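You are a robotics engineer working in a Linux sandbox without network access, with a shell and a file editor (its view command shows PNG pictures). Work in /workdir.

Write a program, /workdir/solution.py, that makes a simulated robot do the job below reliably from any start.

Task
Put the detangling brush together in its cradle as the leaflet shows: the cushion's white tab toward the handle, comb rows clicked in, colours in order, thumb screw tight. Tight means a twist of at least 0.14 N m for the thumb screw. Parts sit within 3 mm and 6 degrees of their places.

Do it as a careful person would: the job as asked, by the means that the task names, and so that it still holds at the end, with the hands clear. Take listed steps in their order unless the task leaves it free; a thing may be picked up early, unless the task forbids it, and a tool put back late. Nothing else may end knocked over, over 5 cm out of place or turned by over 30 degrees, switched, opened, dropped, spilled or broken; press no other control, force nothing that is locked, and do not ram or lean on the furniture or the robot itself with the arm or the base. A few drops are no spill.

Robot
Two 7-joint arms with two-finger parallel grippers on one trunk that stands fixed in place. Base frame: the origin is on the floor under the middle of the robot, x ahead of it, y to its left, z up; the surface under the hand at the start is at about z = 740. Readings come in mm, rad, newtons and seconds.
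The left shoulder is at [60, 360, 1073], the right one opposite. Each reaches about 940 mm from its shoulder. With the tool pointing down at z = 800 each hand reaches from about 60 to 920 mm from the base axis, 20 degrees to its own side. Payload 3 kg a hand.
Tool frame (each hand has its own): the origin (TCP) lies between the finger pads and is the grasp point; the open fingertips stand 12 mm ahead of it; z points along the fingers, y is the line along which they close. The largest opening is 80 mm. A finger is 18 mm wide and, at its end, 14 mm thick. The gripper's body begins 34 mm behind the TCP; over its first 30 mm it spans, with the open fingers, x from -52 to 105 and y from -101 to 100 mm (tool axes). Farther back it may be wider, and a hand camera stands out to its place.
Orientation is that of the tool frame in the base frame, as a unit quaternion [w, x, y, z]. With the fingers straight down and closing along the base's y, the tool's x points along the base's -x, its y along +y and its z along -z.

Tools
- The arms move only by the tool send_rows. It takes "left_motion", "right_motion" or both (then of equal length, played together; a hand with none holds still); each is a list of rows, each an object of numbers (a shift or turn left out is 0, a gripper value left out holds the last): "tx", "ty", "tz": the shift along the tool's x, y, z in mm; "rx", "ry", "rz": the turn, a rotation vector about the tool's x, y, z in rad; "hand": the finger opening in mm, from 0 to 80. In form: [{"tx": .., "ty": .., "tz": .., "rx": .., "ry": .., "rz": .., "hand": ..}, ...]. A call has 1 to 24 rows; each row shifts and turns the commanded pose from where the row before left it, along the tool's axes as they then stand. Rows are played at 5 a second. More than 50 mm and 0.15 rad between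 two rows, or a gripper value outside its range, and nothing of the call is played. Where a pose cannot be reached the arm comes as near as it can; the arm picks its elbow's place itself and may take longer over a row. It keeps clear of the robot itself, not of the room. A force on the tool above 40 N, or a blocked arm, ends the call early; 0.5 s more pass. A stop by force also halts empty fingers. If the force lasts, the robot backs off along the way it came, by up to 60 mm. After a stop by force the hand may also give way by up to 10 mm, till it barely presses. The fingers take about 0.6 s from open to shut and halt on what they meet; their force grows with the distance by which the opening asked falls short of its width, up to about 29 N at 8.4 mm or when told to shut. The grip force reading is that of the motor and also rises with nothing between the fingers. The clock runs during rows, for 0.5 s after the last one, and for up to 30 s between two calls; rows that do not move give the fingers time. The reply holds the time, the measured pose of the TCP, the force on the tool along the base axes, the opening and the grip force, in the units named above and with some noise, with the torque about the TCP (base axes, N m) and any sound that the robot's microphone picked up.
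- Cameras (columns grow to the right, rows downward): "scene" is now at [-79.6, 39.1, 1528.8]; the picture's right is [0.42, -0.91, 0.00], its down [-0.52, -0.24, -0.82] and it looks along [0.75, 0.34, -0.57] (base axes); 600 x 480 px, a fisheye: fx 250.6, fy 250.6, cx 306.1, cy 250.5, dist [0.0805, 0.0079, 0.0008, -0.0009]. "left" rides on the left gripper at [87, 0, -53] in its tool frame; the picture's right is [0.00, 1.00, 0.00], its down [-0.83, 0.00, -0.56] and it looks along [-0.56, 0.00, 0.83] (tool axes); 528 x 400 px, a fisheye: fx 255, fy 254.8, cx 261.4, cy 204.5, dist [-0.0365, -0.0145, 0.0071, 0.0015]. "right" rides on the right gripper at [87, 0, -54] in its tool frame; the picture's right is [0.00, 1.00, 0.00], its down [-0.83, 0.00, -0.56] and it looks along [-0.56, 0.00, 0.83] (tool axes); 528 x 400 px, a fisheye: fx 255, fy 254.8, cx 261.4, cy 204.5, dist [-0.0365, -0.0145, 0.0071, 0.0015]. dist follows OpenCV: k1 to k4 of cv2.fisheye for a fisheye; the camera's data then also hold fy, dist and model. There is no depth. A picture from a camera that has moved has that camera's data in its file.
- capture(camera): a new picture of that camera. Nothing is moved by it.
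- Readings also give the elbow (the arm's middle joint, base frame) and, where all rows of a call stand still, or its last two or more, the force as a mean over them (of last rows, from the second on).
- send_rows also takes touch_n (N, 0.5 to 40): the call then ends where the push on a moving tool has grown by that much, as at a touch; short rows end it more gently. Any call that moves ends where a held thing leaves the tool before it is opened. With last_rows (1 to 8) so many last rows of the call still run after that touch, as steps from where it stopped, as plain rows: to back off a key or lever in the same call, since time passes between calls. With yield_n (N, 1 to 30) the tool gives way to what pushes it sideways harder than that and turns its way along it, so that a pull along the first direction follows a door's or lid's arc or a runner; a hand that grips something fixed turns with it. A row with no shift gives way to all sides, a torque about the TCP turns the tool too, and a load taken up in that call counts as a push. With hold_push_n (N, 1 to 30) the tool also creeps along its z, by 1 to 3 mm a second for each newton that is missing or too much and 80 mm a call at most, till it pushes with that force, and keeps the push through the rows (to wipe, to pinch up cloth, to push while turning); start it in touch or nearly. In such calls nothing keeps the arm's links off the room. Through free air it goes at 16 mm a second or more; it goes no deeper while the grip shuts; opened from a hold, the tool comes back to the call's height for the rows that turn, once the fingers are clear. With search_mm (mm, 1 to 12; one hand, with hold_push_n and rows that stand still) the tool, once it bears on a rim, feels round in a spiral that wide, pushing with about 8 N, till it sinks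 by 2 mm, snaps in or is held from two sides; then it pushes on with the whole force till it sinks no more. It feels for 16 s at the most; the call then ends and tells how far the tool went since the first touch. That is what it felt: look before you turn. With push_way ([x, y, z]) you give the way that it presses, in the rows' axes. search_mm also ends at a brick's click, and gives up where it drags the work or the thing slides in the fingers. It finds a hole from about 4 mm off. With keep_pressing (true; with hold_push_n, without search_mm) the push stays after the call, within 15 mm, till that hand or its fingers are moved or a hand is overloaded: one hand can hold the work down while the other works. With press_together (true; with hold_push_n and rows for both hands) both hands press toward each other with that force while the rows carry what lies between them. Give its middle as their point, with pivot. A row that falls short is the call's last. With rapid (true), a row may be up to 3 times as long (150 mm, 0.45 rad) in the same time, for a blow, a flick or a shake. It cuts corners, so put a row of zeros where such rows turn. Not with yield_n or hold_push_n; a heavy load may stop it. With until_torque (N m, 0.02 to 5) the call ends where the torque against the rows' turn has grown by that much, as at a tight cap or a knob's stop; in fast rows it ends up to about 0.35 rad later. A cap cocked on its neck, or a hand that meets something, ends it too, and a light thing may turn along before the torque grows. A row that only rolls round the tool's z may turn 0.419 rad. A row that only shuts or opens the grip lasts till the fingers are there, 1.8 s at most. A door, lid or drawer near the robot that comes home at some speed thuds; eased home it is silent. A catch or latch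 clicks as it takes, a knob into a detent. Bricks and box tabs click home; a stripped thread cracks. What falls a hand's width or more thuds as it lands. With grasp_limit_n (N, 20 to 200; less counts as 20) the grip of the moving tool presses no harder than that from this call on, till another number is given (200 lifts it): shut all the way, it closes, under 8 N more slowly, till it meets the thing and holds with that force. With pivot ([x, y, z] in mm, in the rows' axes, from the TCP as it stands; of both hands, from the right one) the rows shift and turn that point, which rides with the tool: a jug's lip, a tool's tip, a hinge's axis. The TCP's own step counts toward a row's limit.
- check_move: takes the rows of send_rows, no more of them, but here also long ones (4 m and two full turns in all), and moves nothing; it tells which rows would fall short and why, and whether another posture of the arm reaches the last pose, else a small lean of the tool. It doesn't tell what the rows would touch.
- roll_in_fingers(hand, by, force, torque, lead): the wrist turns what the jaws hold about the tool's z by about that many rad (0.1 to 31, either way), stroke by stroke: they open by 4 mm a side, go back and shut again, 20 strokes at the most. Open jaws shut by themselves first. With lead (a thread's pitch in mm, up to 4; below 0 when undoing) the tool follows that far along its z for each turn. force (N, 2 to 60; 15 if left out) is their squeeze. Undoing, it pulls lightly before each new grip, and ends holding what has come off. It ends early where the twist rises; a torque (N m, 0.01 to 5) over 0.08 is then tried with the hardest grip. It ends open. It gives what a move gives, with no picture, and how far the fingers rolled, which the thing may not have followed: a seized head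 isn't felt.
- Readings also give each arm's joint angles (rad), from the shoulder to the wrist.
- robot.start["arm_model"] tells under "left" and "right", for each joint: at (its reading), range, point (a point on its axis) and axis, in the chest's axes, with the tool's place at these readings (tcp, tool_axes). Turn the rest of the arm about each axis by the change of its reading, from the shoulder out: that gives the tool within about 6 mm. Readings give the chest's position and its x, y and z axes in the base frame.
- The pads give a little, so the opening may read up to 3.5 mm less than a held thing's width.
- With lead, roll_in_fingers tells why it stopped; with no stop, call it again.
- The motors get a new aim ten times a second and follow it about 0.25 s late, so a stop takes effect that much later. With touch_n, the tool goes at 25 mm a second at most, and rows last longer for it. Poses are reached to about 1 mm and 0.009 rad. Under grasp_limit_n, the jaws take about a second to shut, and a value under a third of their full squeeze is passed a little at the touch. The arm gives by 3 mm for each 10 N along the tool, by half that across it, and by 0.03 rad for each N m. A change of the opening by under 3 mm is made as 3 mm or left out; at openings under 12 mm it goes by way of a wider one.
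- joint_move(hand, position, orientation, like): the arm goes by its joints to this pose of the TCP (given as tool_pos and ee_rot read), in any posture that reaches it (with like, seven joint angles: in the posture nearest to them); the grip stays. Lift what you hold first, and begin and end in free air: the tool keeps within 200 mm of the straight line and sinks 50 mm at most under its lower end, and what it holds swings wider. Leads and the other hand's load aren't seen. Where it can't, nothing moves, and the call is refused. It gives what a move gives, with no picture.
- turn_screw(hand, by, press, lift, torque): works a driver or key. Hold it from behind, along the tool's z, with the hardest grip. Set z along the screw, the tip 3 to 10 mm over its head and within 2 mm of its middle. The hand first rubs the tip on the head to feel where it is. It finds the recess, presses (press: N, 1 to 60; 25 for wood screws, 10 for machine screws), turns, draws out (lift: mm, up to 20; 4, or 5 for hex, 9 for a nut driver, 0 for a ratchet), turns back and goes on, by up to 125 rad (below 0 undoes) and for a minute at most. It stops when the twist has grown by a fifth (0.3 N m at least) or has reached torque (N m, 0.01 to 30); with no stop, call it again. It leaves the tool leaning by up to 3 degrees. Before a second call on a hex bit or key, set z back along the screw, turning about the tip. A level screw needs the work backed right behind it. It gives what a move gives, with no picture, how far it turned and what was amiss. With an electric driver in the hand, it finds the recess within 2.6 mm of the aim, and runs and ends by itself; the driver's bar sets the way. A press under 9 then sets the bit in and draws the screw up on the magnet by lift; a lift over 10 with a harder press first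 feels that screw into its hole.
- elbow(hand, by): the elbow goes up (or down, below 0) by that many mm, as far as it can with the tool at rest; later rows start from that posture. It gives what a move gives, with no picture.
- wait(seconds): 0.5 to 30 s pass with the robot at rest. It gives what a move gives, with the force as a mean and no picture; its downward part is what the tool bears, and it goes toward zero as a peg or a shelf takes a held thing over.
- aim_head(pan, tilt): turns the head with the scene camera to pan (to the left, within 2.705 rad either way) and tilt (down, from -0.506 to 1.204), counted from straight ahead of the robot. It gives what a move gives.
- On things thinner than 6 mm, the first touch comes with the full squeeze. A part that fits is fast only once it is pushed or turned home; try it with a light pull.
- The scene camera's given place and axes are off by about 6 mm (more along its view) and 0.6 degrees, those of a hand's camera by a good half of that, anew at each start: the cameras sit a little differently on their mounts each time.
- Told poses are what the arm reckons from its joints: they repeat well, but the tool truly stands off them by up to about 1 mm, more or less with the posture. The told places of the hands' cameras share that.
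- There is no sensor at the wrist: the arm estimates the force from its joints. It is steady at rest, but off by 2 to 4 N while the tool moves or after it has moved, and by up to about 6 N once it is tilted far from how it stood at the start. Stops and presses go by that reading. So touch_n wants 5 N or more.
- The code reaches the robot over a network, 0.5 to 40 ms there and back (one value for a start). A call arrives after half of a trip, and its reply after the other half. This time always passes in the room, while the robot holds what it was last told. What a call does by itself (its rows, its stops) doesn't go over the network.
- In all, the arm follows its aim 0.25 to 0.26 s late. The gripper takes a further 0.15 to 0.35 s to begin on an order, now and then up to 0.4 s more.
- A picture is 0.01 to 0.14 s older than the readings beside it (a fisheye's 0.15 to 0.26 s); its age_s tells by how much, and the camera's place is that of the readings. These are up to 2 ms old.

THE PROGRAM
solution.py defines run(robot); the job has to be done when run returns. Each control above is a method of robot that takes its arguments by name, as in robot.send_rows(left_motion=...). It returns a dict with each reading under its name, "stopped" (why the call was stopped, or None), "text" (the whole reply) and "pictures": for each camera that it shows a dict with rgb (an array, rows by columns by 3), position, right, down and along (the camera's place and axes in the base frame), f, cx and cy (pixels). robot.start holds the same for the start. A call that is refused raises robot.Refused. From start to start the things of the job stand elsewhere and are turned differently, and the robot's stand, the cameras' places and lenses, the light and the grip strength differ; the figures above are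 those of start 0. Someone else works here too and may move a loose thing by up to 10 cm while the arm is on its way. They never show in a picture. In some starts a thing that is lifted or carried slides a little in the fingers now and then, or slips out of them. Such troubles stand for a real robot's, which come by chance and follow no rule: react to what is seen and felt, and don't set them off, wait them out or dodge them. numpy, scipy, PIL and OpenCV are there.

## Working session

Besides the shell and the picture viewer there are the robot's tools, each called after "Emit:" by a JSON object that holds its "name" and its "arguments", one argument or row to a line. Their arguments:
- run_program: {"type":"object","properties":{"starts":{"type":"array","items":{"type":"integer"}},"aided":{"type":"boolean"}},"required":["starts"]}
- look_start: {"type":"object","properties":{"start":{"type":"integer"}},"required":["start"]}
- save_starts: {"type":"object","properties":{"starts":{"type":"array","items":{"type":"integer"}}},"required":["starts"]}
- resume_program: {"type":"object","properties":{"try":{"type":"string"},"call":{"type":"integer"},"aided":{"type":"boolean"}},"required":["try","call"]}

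Start 0 reads:
time_s: 0.0
left_tool_pos: [558.1, 197.1, 1059.2]
left_ee_rot: [-0.001, 0.0, 1.0, 0.001]
left_contact_force: [0.0, 0.0, 0.0]
left_ft_torque: [0.0, 0.0, 0.0]
left_opening: 80.0
left_gripper_force: 0.2
left_joint angles: [0.211, -0.056, 0.103, 2.168, 0.007, 1.031, 0.311]
left_elbow: [120.9, 338.1, 1393.1]
right_tool_pos: [543.6, -208.3, 1092.2]
right_ee_rot: [0.0, 0.0, 1.0, 0.0]
right_contact_force: [0.0, 0.0, 0.0]
right_ft_torque: [0.0, 0.0, 0.0]
right_opening: 80.0
right_gripper_force: 0.2
right_joint angles: [0.197, -0.138, 0.103, 2.173, 0.016, 1.107, 0.291]
right_elbow: [95.0, -344.2, 1397.0]
chest position: [0.0, -0.1, 1073.0]
chest axes: [[1.0, 0.0, 0.0], [0.0, 1.0, 0.0], [0.0, 0.0, 1.0]]
head pan, tilt: [0.433, 0.607]
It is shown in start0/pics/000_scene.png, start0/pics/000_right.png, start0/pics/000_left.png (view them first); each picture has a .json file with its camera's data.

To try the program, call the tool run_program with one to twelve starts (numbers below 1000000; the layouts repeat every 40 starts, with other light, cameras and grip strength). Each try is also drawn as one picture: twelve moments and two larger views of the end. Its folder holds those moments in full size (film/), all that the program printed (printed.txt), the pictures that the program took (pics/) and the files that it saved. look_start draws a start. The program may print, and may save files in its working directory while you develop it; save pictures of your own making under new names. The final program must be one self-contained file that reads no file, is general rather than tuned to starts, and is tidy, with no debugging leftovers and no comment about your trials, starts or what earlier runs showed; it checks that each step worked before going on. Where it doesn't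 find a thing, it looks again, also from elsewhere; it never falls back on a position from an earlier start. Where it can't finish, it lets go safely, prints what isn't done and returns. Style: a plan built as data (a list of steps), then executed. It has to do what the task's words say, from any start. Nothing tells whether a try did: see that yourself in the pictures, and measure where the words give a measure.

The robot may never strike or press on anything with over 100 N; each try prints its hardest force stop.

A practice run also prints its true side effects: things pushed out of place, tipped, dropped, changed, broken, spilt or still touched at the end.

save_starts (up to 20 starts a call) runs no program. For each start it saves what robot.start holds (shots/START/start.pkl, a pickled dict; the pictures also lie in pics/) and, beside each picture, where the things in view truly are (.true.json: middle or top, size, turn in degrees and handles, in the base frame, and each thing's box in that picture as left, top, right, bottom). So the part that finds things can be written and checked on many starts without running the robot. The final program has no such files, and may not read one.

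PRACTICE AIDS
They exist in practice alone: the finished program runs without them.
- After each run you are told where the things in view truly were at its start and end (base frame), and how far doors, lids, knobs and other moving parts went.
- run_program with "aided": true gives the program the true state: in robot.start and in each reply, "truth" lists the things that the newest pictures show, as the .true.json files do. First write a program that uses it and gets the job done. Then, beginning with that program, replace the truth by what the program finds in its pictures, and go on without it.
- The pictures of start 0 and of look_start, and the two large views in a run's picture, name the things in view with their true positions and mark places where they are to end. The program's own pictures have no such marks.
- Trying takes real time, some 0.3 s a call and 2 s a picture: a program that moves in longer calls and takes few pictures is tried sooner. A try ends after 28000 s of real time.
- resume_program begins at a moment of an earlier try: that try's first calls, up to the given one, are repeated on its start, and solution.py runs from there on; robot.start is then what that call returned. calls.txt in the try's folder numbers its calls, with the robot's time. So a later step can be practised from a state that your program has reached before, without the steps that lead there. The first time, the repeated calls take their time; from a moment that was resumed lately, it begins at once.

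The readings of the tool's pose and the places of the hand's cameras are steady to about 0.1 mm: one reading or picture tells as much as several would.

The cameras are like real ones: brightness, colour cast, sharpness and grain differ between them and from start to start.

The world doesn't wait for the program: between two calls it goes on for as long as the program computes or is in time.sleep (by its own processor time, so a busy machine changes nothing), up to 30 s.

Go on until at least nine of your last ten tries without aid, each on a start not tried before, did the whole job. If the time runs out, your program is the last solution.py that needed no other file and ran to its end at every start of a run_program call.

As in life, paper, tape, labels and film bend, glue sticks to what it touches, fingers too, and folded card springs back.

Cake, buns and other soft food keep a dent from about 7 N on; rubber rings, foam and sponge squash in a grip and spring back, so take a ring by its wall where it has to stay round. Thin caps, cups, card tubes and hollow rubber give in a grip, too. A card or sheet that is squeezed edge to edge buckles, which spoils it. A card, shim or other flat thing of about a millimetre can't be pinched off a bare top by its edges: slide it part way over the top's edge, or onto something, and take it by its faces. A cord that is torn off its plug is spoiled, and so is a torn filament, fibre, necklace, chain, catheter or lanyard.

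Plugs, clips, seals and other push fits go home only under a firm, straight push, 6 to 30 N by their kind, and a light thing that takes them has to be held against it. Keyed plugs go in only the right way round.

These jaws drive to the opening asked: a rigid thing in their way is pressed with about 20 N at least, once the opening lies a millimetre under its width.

```bash
cd /workdir; ls -laR . | head -60; cat start0/pics/*.json; nproc; free -g; python3 -c "import cv2, scipy, numpy, sys; print(cv2.__version__, scipy.__version__, numpy.__version__, sys.version)"
```

```text
.:
total 16
drwxr-xr-x  4 agent agent 4096 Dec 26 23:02 .
drwxr-xr-x 22 root  root  4096 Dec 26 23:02 ..
drwxr-xr-x  2 agent agent 4096 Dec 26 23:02 pics
drwxr-xr-x  3 agent agent 4096 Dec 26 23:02 start0

./pics:
total 8
drwxr-xr-x 2 agent agent 4096 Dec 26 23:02 .
drwxr-xr-x 4 agent agent 4096 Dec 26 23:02 ..

./start0:
total 12
drwxr-xr-x 3 agent agent 4096 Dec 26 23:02 .
drwxr-xr-x 4 agent agent 4096 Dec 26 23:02 ..
drwxr-xr-x 2 agent agent 4096 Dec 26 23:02 pics

./start0/pics:
total 1032
drwxr-xr-x 2 agent agent   4096 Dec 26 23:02 .
drwxr-xr-x 3 agent agent   4096 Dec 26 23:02 ..
-rw-r--r-- 1 agent agent    271 Jan  1  1970 000_left.json
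-rw-r--r-- 1 agent agent 279545 Jan  1  1970 000_left.png
-rw-r--r-- 1 agent agent    271 Jan  1  1970 000_right.json
-rw-r--r-- 1 agent agent 326990 Jan  1  1970 000_right.png
-rw-r--r-- 1 agent agent    270 Jan  1  1970 000_scene.json
-rw-r--r-- 1 agent agent 422942 Jan  1  1970 000_scene.png
{"position": [472.1, 197.5, 1112.3], "right": [-0.0004, 1.0, 0.0011], "down": [0.8276, -0.0002, 0.5613], "along": [0.5613, 0.0011, -0.8276], "f": 255.0, "cx": 261.4, "cy": 204.5, "fy": 254.8, "dist": [-0.0365, -0.0145, 0.0071, 0.0015], "model": "fisheye", "age_s": 0.243}{"position": [456.5, -207.6, 1145.3], "right": [-0.0005, 1.0, 0.0001], "down": [0.8269, 0.0003, 0.5625], "along": [0.5625, 0.0004, -0.8269], "f": 255.0, "cx": 261.4, "cy": 204.5, "fy": 254.8, "dist": [-0.0365, -0.0145, 0.0071, 0.0015], "model": "fisheye", "age_s": 0.193}{"position": [-79.6, 39.1, 1528.8], "right": [0.4197, -0.9077, 0.0], "down": [-0.5183, -0.2396, -0.8209], "along": [0.7452, 0.3445, -0.571], "f": 250.6, "cx": 306.1, "cy": 250.5, "fy": 250.6, "dist": [0.0805, 0.0079, 0.0008, -0.0009], "model": "fisheye", "age_s": 0.235}2
               total        used        free      shared  buff/cache   available
Mem:               3           0           3           0           0           3
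Swap:              0           0           0
4.12.0 1.16.1 2.3.5 3.13.15 (main, Aug  5 2026, 12:25:43) [GCC 15.3.0]
```

View /workdir/start0/pics/000_scene.png

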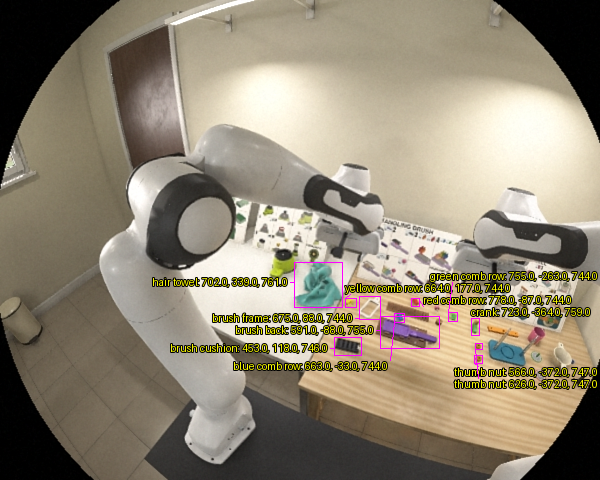

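View /workdir/start0/pics/000_right.png

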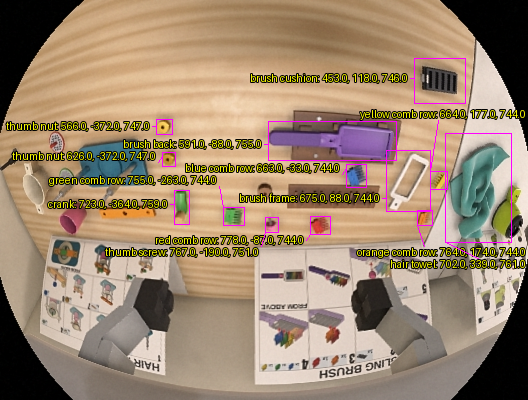

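View /workdir/start0/pics/000_left.png

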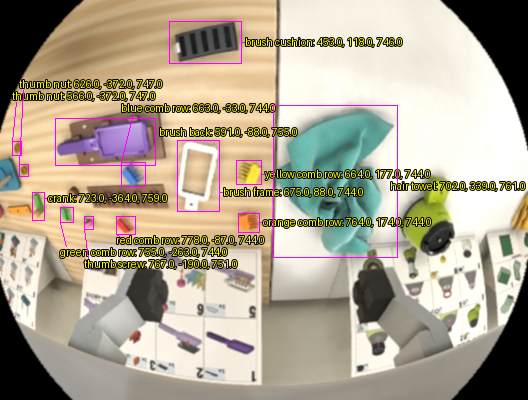

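Emit:
{"name": "save_starts", "arguments": {
  "starts": [0,1,2,3,4,5,6,7,8,9,10,11,12,13,14,15,16,17,18,19]
}}

```text
shots/0: start.pkl, pics/000_scene.true.json, pics/000_right.true.json, pics/000_left.true.json
shots/1: start.pkl, pics/000_scene.true.json, pics/000_right.true.json, pics/000_left.true.json
shots/2: start.pkl, pics/000_scene.true.json, pics/000_right.true.json, pics/000_left.true.json
shots/3: start.pkl, pics/000_scene.true.json, pics/000_right.true.json, pics/000_left.true.json
shots/4: start.pkl, pics/000_scene.true.json, pics/000_right.true.json, pics/000_left.true.json
shots/5: start.pkl, pics/000_scene.true.json, pics/000_right.true.json, pics/000_left.true.json
shots/6: start.pkl, pics/000_scene.true.json, pics/000_right.true.json, pics/000_left.true.json
shots/7: start.pkl, pics/000_scene.true.json, pics/000_right.true.json, pics/000_left.true.json
shots/8: start.pkl, pics/000_scene.true.json, pics/000_right.true.json, pics/000_left.true.json
shots/9: start.pkl, pics/000_scene.true.json, pics/000_right.true.json, pics/000_left.true.json
shots/10: start.pkl, pics/000_scene.true.json, pics/000_right.true.json, pics/000_left.true.json
shots/11: start.pkl, pics/000_scene.true.json, pics/000_right.true.json, pics/000_left.true.json
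shots/12: start.pkl, pics/000_scene.true.json, pics/000_right.true.json, pics/000_left.true.json
shots/13: start.pkl, pics/000_scene.true.json, pics/000_right.true.json, pics/000_left.true.json
shots/14: start.pkl, pics/000_scene.true.json, pics/000_right.true.json, pics/000_left.true.json
shots/15: start.pkl, pics/000_scene.true.json, pics/000_right.true.json, pics/000_left.true.json
shots/16: start.pkl, pics/000_scene.true.json, pics/000_right.true.json, pics/000_left.true.json
shots/17: start.pkl, pics/000_scene.true.json, pics/000_right.true.json, pics/000_left.true.json
shots/18: start.pkl, pics/000_scene.true.json, pics/000_right.true.json, pics/000_left.true.json
shots/19: start.pkl, pics/000_scene.true.json, pics/000_right.true.json, pics/000_left.true.json
```

Emit:
{"name": "look_start", "arguments": {
  "start": 1
}}

```text
time_s: 0.0
left_tool_pos: [617.9, 156.2, 1048.7]
left_ee_rot: [0.0, 0.0, 1.0, 0.0]
left_contact_force: [0.0, 0.0, 0.0]
left_ft_torque: [0.0, 0.0, 0.0]
left_opening: 79.9
left_gripper_force: 0.2
left_joint angles: [0.3, 0.157, 0.052, 1.927, -0.01, 1.056, 0.358]
left_elbow: [184.0, 317.0, 1372.0]
right_tool_pos: [494.8, -448.1, 996.6]
right_ee_rot: [0.0, 0.0, 1.0, 0.0]
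right_contact_force: [0.0, 0.0, 0.0]
right_ft_torque: [0.0, 0.0, 0.0]
right_opening: 79.9
right_gripper_force: 0.0
right_joint angles: [-0.206, -0.209, 0.005, 2.513, 0.002, 0.838, -0.202]
right_elbow: [75.0, -363.0, 1399.1]
chest position: [0.2, -0.1, 1073.1]
chest axes: [[1.0, 0.0004, 0.0], [-0.0004, 1.0, 0.0], [0.0, 0.0, 1.0]]
head pan, tilt: [-0.162, 0.84]
pictures: runs/002_start1/pics/000_scene.png, runs/002_start1/pics/000_right.png, runs/002_start1/pics/000_left.png
```

```bash
cd /workdir; ls -R shots/0 runs; cat shots/0/pics/000_right.true.json; echo; cat shots/0/pics/000_scene.true.json | head -c 3000; python3 -c "
import pickle
d=pickle.load(open('shots/0/start.pkl','rb'))
for k,v in d.items():
    if k=='pictures':
        for c,p in v.items(): print(c,{a:(b if a!='rgb' else b.shape) for a,b in p.items()})
    else: print(k,v)
"
```

```text
runs:
002_start1

runs/002_start1:
pics

runs/002_start1/pics:
000_left.json
000_left.png
000_right.json
000_right.png
000_scene.json
000_scene.png

shots/0:
pics
start.pkl

shots/0/pics:
000_left.json
000_left.png
000_left.true.json
000_right.json
000_right.png
000_right.true.json
000_scene.json
000_scene.png
000_scene.true.json
{"time_s": 0.0, "things": [{"name": "brush cushion", "centre": [453.0, 118.0, 746.0], "size": [92.0, 45.0, 12.0], "yaw": -83.0, "tilt": 0, "foot_top_z": [740.0, 752.0], "box": [414, 58, 465, 103]}, {"name": "brush frame", "centre": [675.0, 88.0, 744.0], "size": [129.0, 56.0, 8.0], "yaw": -16.0, "tilt": 0, "foot_top_z": [740.0, 748.0], "box": [386, 150, 430, 211]}, {"name": "red comb row", "centre": [778.0, -87.0, 744.0], "size": [9.0, 37.0, 33.0], "yaw": -62.0, "tilt": 90, "foot_top_z": [740.0, 749.0], "box": [310, 216, 330, 234]}, {"name": "orange comb row", "centre": [764.0, 174.0, 744.0], "size":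 [9.0, 37.0, 33.0], "yaw": -84.0, "tilt": 90, "foot_top_z": [740.0, 749.0], "box": [417, 210, 432, 225]}, {"name": "yellow comb row", "centre": [664.0, 177.0, 744.0], "size": [9.0, 37.0, 33.0], "yaw": 69.0, "tilt": 90, "foot_top_z": [740.0, 749.0], "box": [430, 171, 447, 189]}, {"name": "green comb row", "centre": [755.0, -263.0, 744.0], "size": [9.0, 37.0, 33.0], "yaw": -103.0, "tilt": 90, "foot_top_z": [740.0, 749.0], "box": [223, 207, 244, 225]}, {"name": "blue comb row", "centre": [663.0, -33.0, 744.0], "size": [9.0, 37.0, 33.0], "yaw": -61.0, "tilt": 90, "foot_top_z": [740.0, 749.0], "box": [346, 164, 366, 187]}, {"name": "thumb screw", "centre": [767.0, -190.0, 751.0], "size": [22.0, 22.0, 28.0], "yaw": -171.0, "tilt": 90, "foot_top_z": [740.0, 762.0], "box": [265, 217, 278, 232]}, {"name": "hair towel", "centre": [702.0, 339.0, 761.0], "corners": [[563.0, 393.0, 778.0], [604.0, 244.0, 753.0], [810.0, 326.0, 777.0], [824.0, 420.0, 757.0]], "top_z": 810.0, "own_corners": [[778.0, 415.0, 743.0], [710.0, 358.0, 743.0], [563.0, 393.0, 778.0], [666.0, 216.0, 746.0]], "lies_open": 0.28, "box": [445, 133, 511, 242]}, {"name": "brush back", "centre": [591.0, -88.0, 755.0], "size": [217.0, 56.0, 15.0], "yaw": -90.0, "tilt": 0, "foot_top_z": [748.0, 763.0], "box": [268, 121, 396, 160]}, {"name": "thumb nut", "centre": [566.0, -372.0, 747.0], "size": [23.0, 23.0, 14.0], "yaw": -90.0, "tilt": 0, "foot_top_z": [740.0, 754.0], "box": [156, 119, 172, 134]}, {"name": "thumb nut", "centre": [626.0, -372.0, 747.0], "size": [23.0, 23.0, 14.0], "yaw": -90.0, "tilt": 0, "foot_top_z": [740.0, 754.0], "box": [162, 152, 175, 166]}, {"name": "crank", "centre": [723.0, -364.0, 759.0], "size": [56.0, 20.0, 38.0], "yaw": -5.0, "tilt": 0, "foot_top_z": [740.0, 778.0], "box": [174, 190, 189, 224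]}]}
{"time_s": 0.0, "things": [{"name": "brush cushion", "centre": [453.0, 118.0, 746.0], "size": [92.0, 45.0, 12.0], "yaw": -83.0, "tilt": 0, "foot_top_z": [740.0, 752.0], "box": [334, 337, 361, 355]}, {"name": "brush frame", "centre": [675.0, 88.0, 744.0], "size": [129.0, 56.0, 8.0], "yaw": -16.0, "tilt": 0, "foot_top_z": [740.0, 748.0], "box": [359, 296, 380, 319]}, {"name": "red comb row", "centre": [778.0, -87.0, 744.0], "size": [9.0, 37.0, 33.0], "yaw": -62.0, "tilt": 90, "foot_top_z": [740.0, 749.0], "box": [411, 298, 419, 306]}, {"name": "orange comb row", "centre": [764.0, 174.0, 744.0], "size": [9.0, 37.0, 33.0], "yaw": -84.0, "tilt": 90, "foot_top_z": [740.0, 749.0]}, {"name": "yellow comb row", "centre": [664.0, 177.0, 744.0], "size": [9.0, 37.0, 33.0], "yaw": 69.0, "tilt": 90, "foot_top_z": [740.0, 749.0], "box": [345, 298, 356, 307]}, {"name": "green comb row", "centre": [755.0, -263.0, 744.0], "size": [9.0, 37.0, 33.0], "yaw": -103.0, "tilt": 90, "foot_top_z": [740.0, 749.0], "box": [448, 312, 457, 321]}, {"name": "blue comb row", "centre": [663.0, -33.0, 744.0], "size": [9.0, 37.0, 33.0], "yaw": -61.0, "tilt": 90, "foot_top_z": [740.0, 749.0], "box": [394, 313, 404, 322]}, {"name": "thumb screw", "centre": [767.0, -190.0, 751.0], "size": [22.0, 22.0, 28.0], "yaw": -171.0, "tilt": 90, "foot_top_z": [740.0, 762.0]}, {"name": "hair towel", "centre": [702.0, 339.0, 761.0], "corners": [[563.0, 393.0, 778.0], [604.0, 244.0, 753.0], [810.0, 326.0, 777.0], [824.0, 420.0, 757.0]], "top_z": 810.0, "own_corners": [[778.0, 415.0, 743.0], [710.0, 358.0, 743.0], [563.0, 393.0, 778.0], [666.0, 216.0, 746.0]], "lies_open": 0.28, "box": [294, 262, 342, 307]}, {"name": "brush back", "centre": [591.0, -88.0, 755.0], "size": [217.0, 56.0, 15.0], "yaw": -90.0, "tilt": 0, "foot_top_z":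 [748.0, 763.0], "box": [380, 316, 439, 348]}, {"name": "thumb nut", "centre": [566.0, -372.0, 747.0], "size": [23.0, 23.0, 14.0], "yaw": -90.0, "tilt": 0, "foot_top_z": [740.0, 754.0], "box": [474, 355, 482, 363]}, {"name": "thumb nut", "centre": [626.0, -372.0, 747.0], "size": [23.0, 23.0, 14.0], "yaw": -90.0, "tilt": 0, "foot_top_z": [740.0, 754.0], "box": [475, 343, 482, 349]}, {"name": "crank", "centre": [723.0, -364.0, 759.0], "size": [56.0, 20.0, 38.0], "yaw": -5.0, "tilt": 0, "foot_top_z": [740.0, 778.0], "box": [471, 318, 479, 335]}]}stopped None
text time_s: 0.0
left_tool_pos: [558.1, 197.1, 1059.2]
left_ee_rot: [-0.001, 0.0, 1.0, 0.001]
left_contact_force: [0.0, 0.0, 0.0]
left_ft_torque: [0.0, 0.0, 0.0]
left_opening: 80.0
left_gripper_force: 0.2
left_joint angles: [0.211, -0.056, 0.103, 2.168, 0.007, 1.031, 0.311]
left_elbow: [120.9, 338.1, 1393.1]
right_tool_pos: [543.6, -208.3, 1092.2]
right_ee_rot: [0.0, 0.0, 1.0, 0.0]
right_contact_force: [0.0, 0.0, 0.0]
right_ft_torque: [0.0, 0.0, 0.0]
right_opening: 80.0
right_gripper_force: 0.2
right_joint angles: [0.197, -0.138, 0.103, 2.173, 0.016, 1.107, 0.291]
right_elbow: [95.0, -344.2, 1397.0]
chest position: [0.0, -0.1, 1073.0]
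chest axes: [[1.0, 0.0, 0.0], [0.0, 1.0, 0.0], [0.0, 0.0, 1.0]]
head pan, tilt: [0.433, 0.607]
time_s 0.0
left_tool_pos [558.1, 197.1, 1059.2]
left_ee_rot [-0.001, 0.0, 1.0, 0.001]
left_contact_force [0.0, 0.0, 0.0]
left_ft_torque [0.0, 0.0, 0.0]
left_opening 80.0
left_gripper_force 0.2
left_joint angles [0.211, -0.056, 0.103, 2.168, 0.007, 1.031, 0.311]
left_elbow [120.9, 338.1, 1393.1]
right_tool_pos [543.6, -208.3, 1092.2]
right_ee_rot [0.0, 0.0, 1.0, 0.0]
right_contact_force [0.0, 0.0, 0.0]
right_ft_torque [0.0, 0.0, 0.0]
right_opening 80.0
right_gripper_force 0.2
right_joint angles [0.197, -0.138, 0.103, 2.173, 0.016, 1.107, 0.291]
right_elbow [95.0, -344.2, 1397.0]
chest position [0.0, -0.1, 1073.0]
chest axes [[1.0, 0.0, 0.0], [0.0, 1.0, 0.0], [0.0, 0.0, 1.0]]
head pan, tilt [0.433, 0.607]
scene {'position': array([ -79.6,   39.1, 1528.8]), 'right': array([ 0.4197, -0.9077,  0.    ]), 'down': array([-0.5183, -0.2396, -0.8209]), 'along': array([ 0.7452,  0.3445, -0.571 ]), 'f': 250.6, 'cx': 306.1, 'cy': 250.5, 'fy': 250.6, 'dist': array([ 0.0805,  0.0079,  0.0008, -0.0009]), 'model': 'fisheye', 'age_s': 0.235, 'rgb': (480, 600, 3)}
right {'position': array([ 456.5, -207.6, 1145.3]), 'right': array([-5.e-04,  1.e+00,  1.e-04]), 'down': array([8.269e-01, 3.000e-04, 5.625e-01]), 'along': array([ 5.625e-01,  4.000e-04, -8.269e-01]), 'f': 255.0, 'cx': 261.4, 'cy': 204.5, 'fy': 254.8, 'dist': array([-0.0365, -0.0145,  0.0071,  0.0015]), 'model': 'fisheye', 'age_s': 0.193, 'rgb': (400, 528, 3)}
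left {'position': array([ 472.1,  197.5, 1112.3]), 'right': array([-4.0e-04,  1.0e+00,  1.1e-03]), 'down': array([ 8.276e-01, -2.000e-04,  5.613e-01]), 'along': array([ 0.5613,  0.0011, -0.8276]), 'f': 255.0, 'cx': 261.4, 'cy': 204.5, 'fy': 254.8, 'dist': array([-0.0365, -0.0145,  0.0071,  0.0015]), 'model': 'fisheye', 'age_s': 0.243, 'rgb': (400, 528, 3)}
arm_model {'left': {'at': [0.21101, -0.05603, 0.1035, 2.16718, 0.00611, 1.03184, 0.31084], 'range': [[-2.86234, 2.86234], [-1.72788, 1.72788], [-2.86234, 2.86234], [0.10472, 3.03687], [-2.86234, 2.86234], [-0.57596, 3.12414], [-3.64774, 2.07694]], 'point': [[60.0, 360.0, 0.0], [60.0, 360.0, 0.0], [42.7, 363.7, 315.5], [121.0, 338.2, 320.1], [474.7, 224.0, 193.1], [474.7, 224.0, 193.1], [558.3, 197.1, 86.0]], 'axis': [[0.0, 0.0, -1.0], [0.2094, 0.9778, 0.0], [0.0547, -0.0117, -0.9984], [0.3092, 0.951, 0.0058], [-0.8162, 0.2622, 0.5148], [0.3062, 0.952, 0.0005], [0.0015, -0.001, 1.0]], 'slides': [False, False, False, False, False, False, False], 'tcp': [558.2, 197.2, -14.0], 'tool_axes': [[-1.0, 0.0002, 0.0015], [0.0002, 1.0, 0.001], [-0.0015, 0.001, -1.0]]}, 'right': {'at': [0.19652, -0.13788, 0.10315, 2.17224, 0.01588, 1.10671, 0.29164], 'range': [[-2.86234, 2.86234], [-1.72788, 1.72788], [-2.86234, 2.86234], [0.10472, 3.03687], [-2.86234, 2.86234], [-0.57596, 3.12414], [-3.64774, 2.07694]], 'point': [[60.0, -360.0, 0.0], [60.0, -360.0, 0.0], [17.4, -368.5, 313.0], [95.4, -344.3, 324.3], [459.3, -233.7, 226.1], [459.3, -233.7, 226.1], [543.6, -208.4, 119.1]], 'axis': [[0.0, 0.0, 1.0], [-0.1952, 0.9808, 0.0], [-0.1349, -0.0268, 0.9905], [-0.2942, 0.9556, -0.0142], [0.8565, 0.257, -0.4476], [-0.2874, 0.9578, 0.0], [-0.0001, 0.0, -1.0]], 'slides': [False, False, False, False, False, False, False], 'tcp': [543.6, -208.4, 19.1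], 'tool_axes': [[-1.0, 0.0002, 0.0001], [0.0002, 1.0, 0.0], [-0.0001, 0.0, -1.0]]}}
```

View /workdir/runs/002_start1/pics/000_scene.png

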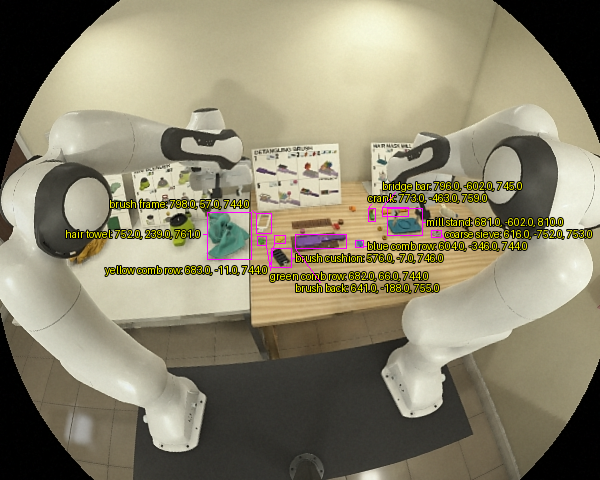

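View /workdir/runs/002_start1/pics/000_right.png

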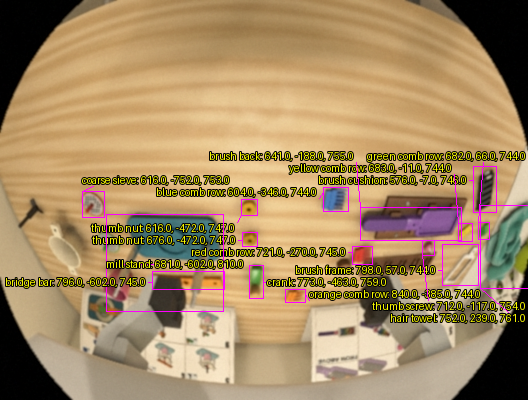

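View /workdir/runs/002_start1/pics/000_left.png

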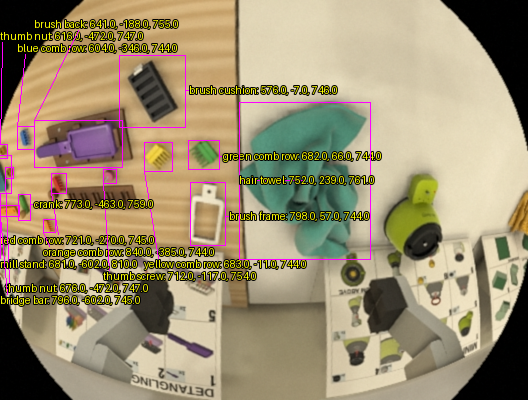

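Emit:
{"name": "save_starts", "arguments": {
  "starts": [20,21,22,23,24,25,26,27,28,29,30,31,32,33,34,35,36,37,38,39]
}}

```text
shots/20: start.pkl, pics/000_scene.true.json, pics/000_right.true.json, pics/000_left.true.json
shots/21: start.pkl, pics/000_scene.true.json, pics/000_right.true.json, pics/000_left.true.json
shots/22: start.pkl, pics/000_scene.true.json, pics/000_right.true.json, pics/000_left.true.json
shots/23: start.pkl, pics/000_scene.true.json, pics/000_right.true.json, pics/000_left.true.json
shots/24: start.pkl, pics/000_scene.true.json, pics/000_right.true.json, pics/000_left.true.json
shots/25: start.pkl, pics/000_scene.true.json, pics/000_right.true.json, pics/000_left.true.json
shots/26: start.pkl, pics/000_scene.true.json, pics/000_right.true.json, pics/000_left.true.json
shots/27: start.pkl, pics/000_scene.true.json, pics/000_right.true.json, pics/000_left.true.json
shots/28: start.pkl, pics/000_scene.true.json, pics/000_right.true.json, pics/000_left.true.json
shots/29: start.pkl, pics/000_scene.true.json, pics/000_right.true.json, pics/000_left.true.json
shots/30: start.pkl, pics/000_scene.true.json, pics/000_right.true.json, pics/000_left.true.json
shots/31: start.pkl, pics/000_scene.true.json, pics/000_right.true.json, pics/000_left.true.json
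shots/32: start.pkl, pics/000_scene.true.json, pics/000_right.true.json, pics/000_left.true.json
shots/33: start.pkl, pics/000_scene.true.json, pics/000_right.true.json, pics/000_left.true.json
shots/34: start.pkl, pics/000_scene.true.json, pics/000_right.true.json, pics/000_left.true.json
shots/35: start.pkl, pics/000_scene.true.json, pics/000_right.true.json, pics/000_left.true.json
shots/36: start.pkl, pics/000_scene.true.json, pics/000_right.true.json, pics/000_left.true.json
shots/37: start.pkl, pics/000_scene.true.json, pics/000_right.true.json, pics/000_left.true.json
shots/38: start.pkl, pics/000_scene.true.json, pics/000_right.true.json, pics/000_left.true.json
shots/39: start.pkl, pics/000_scene.true.json, pics/000_right.true.json, pics/000_left.true.json
```

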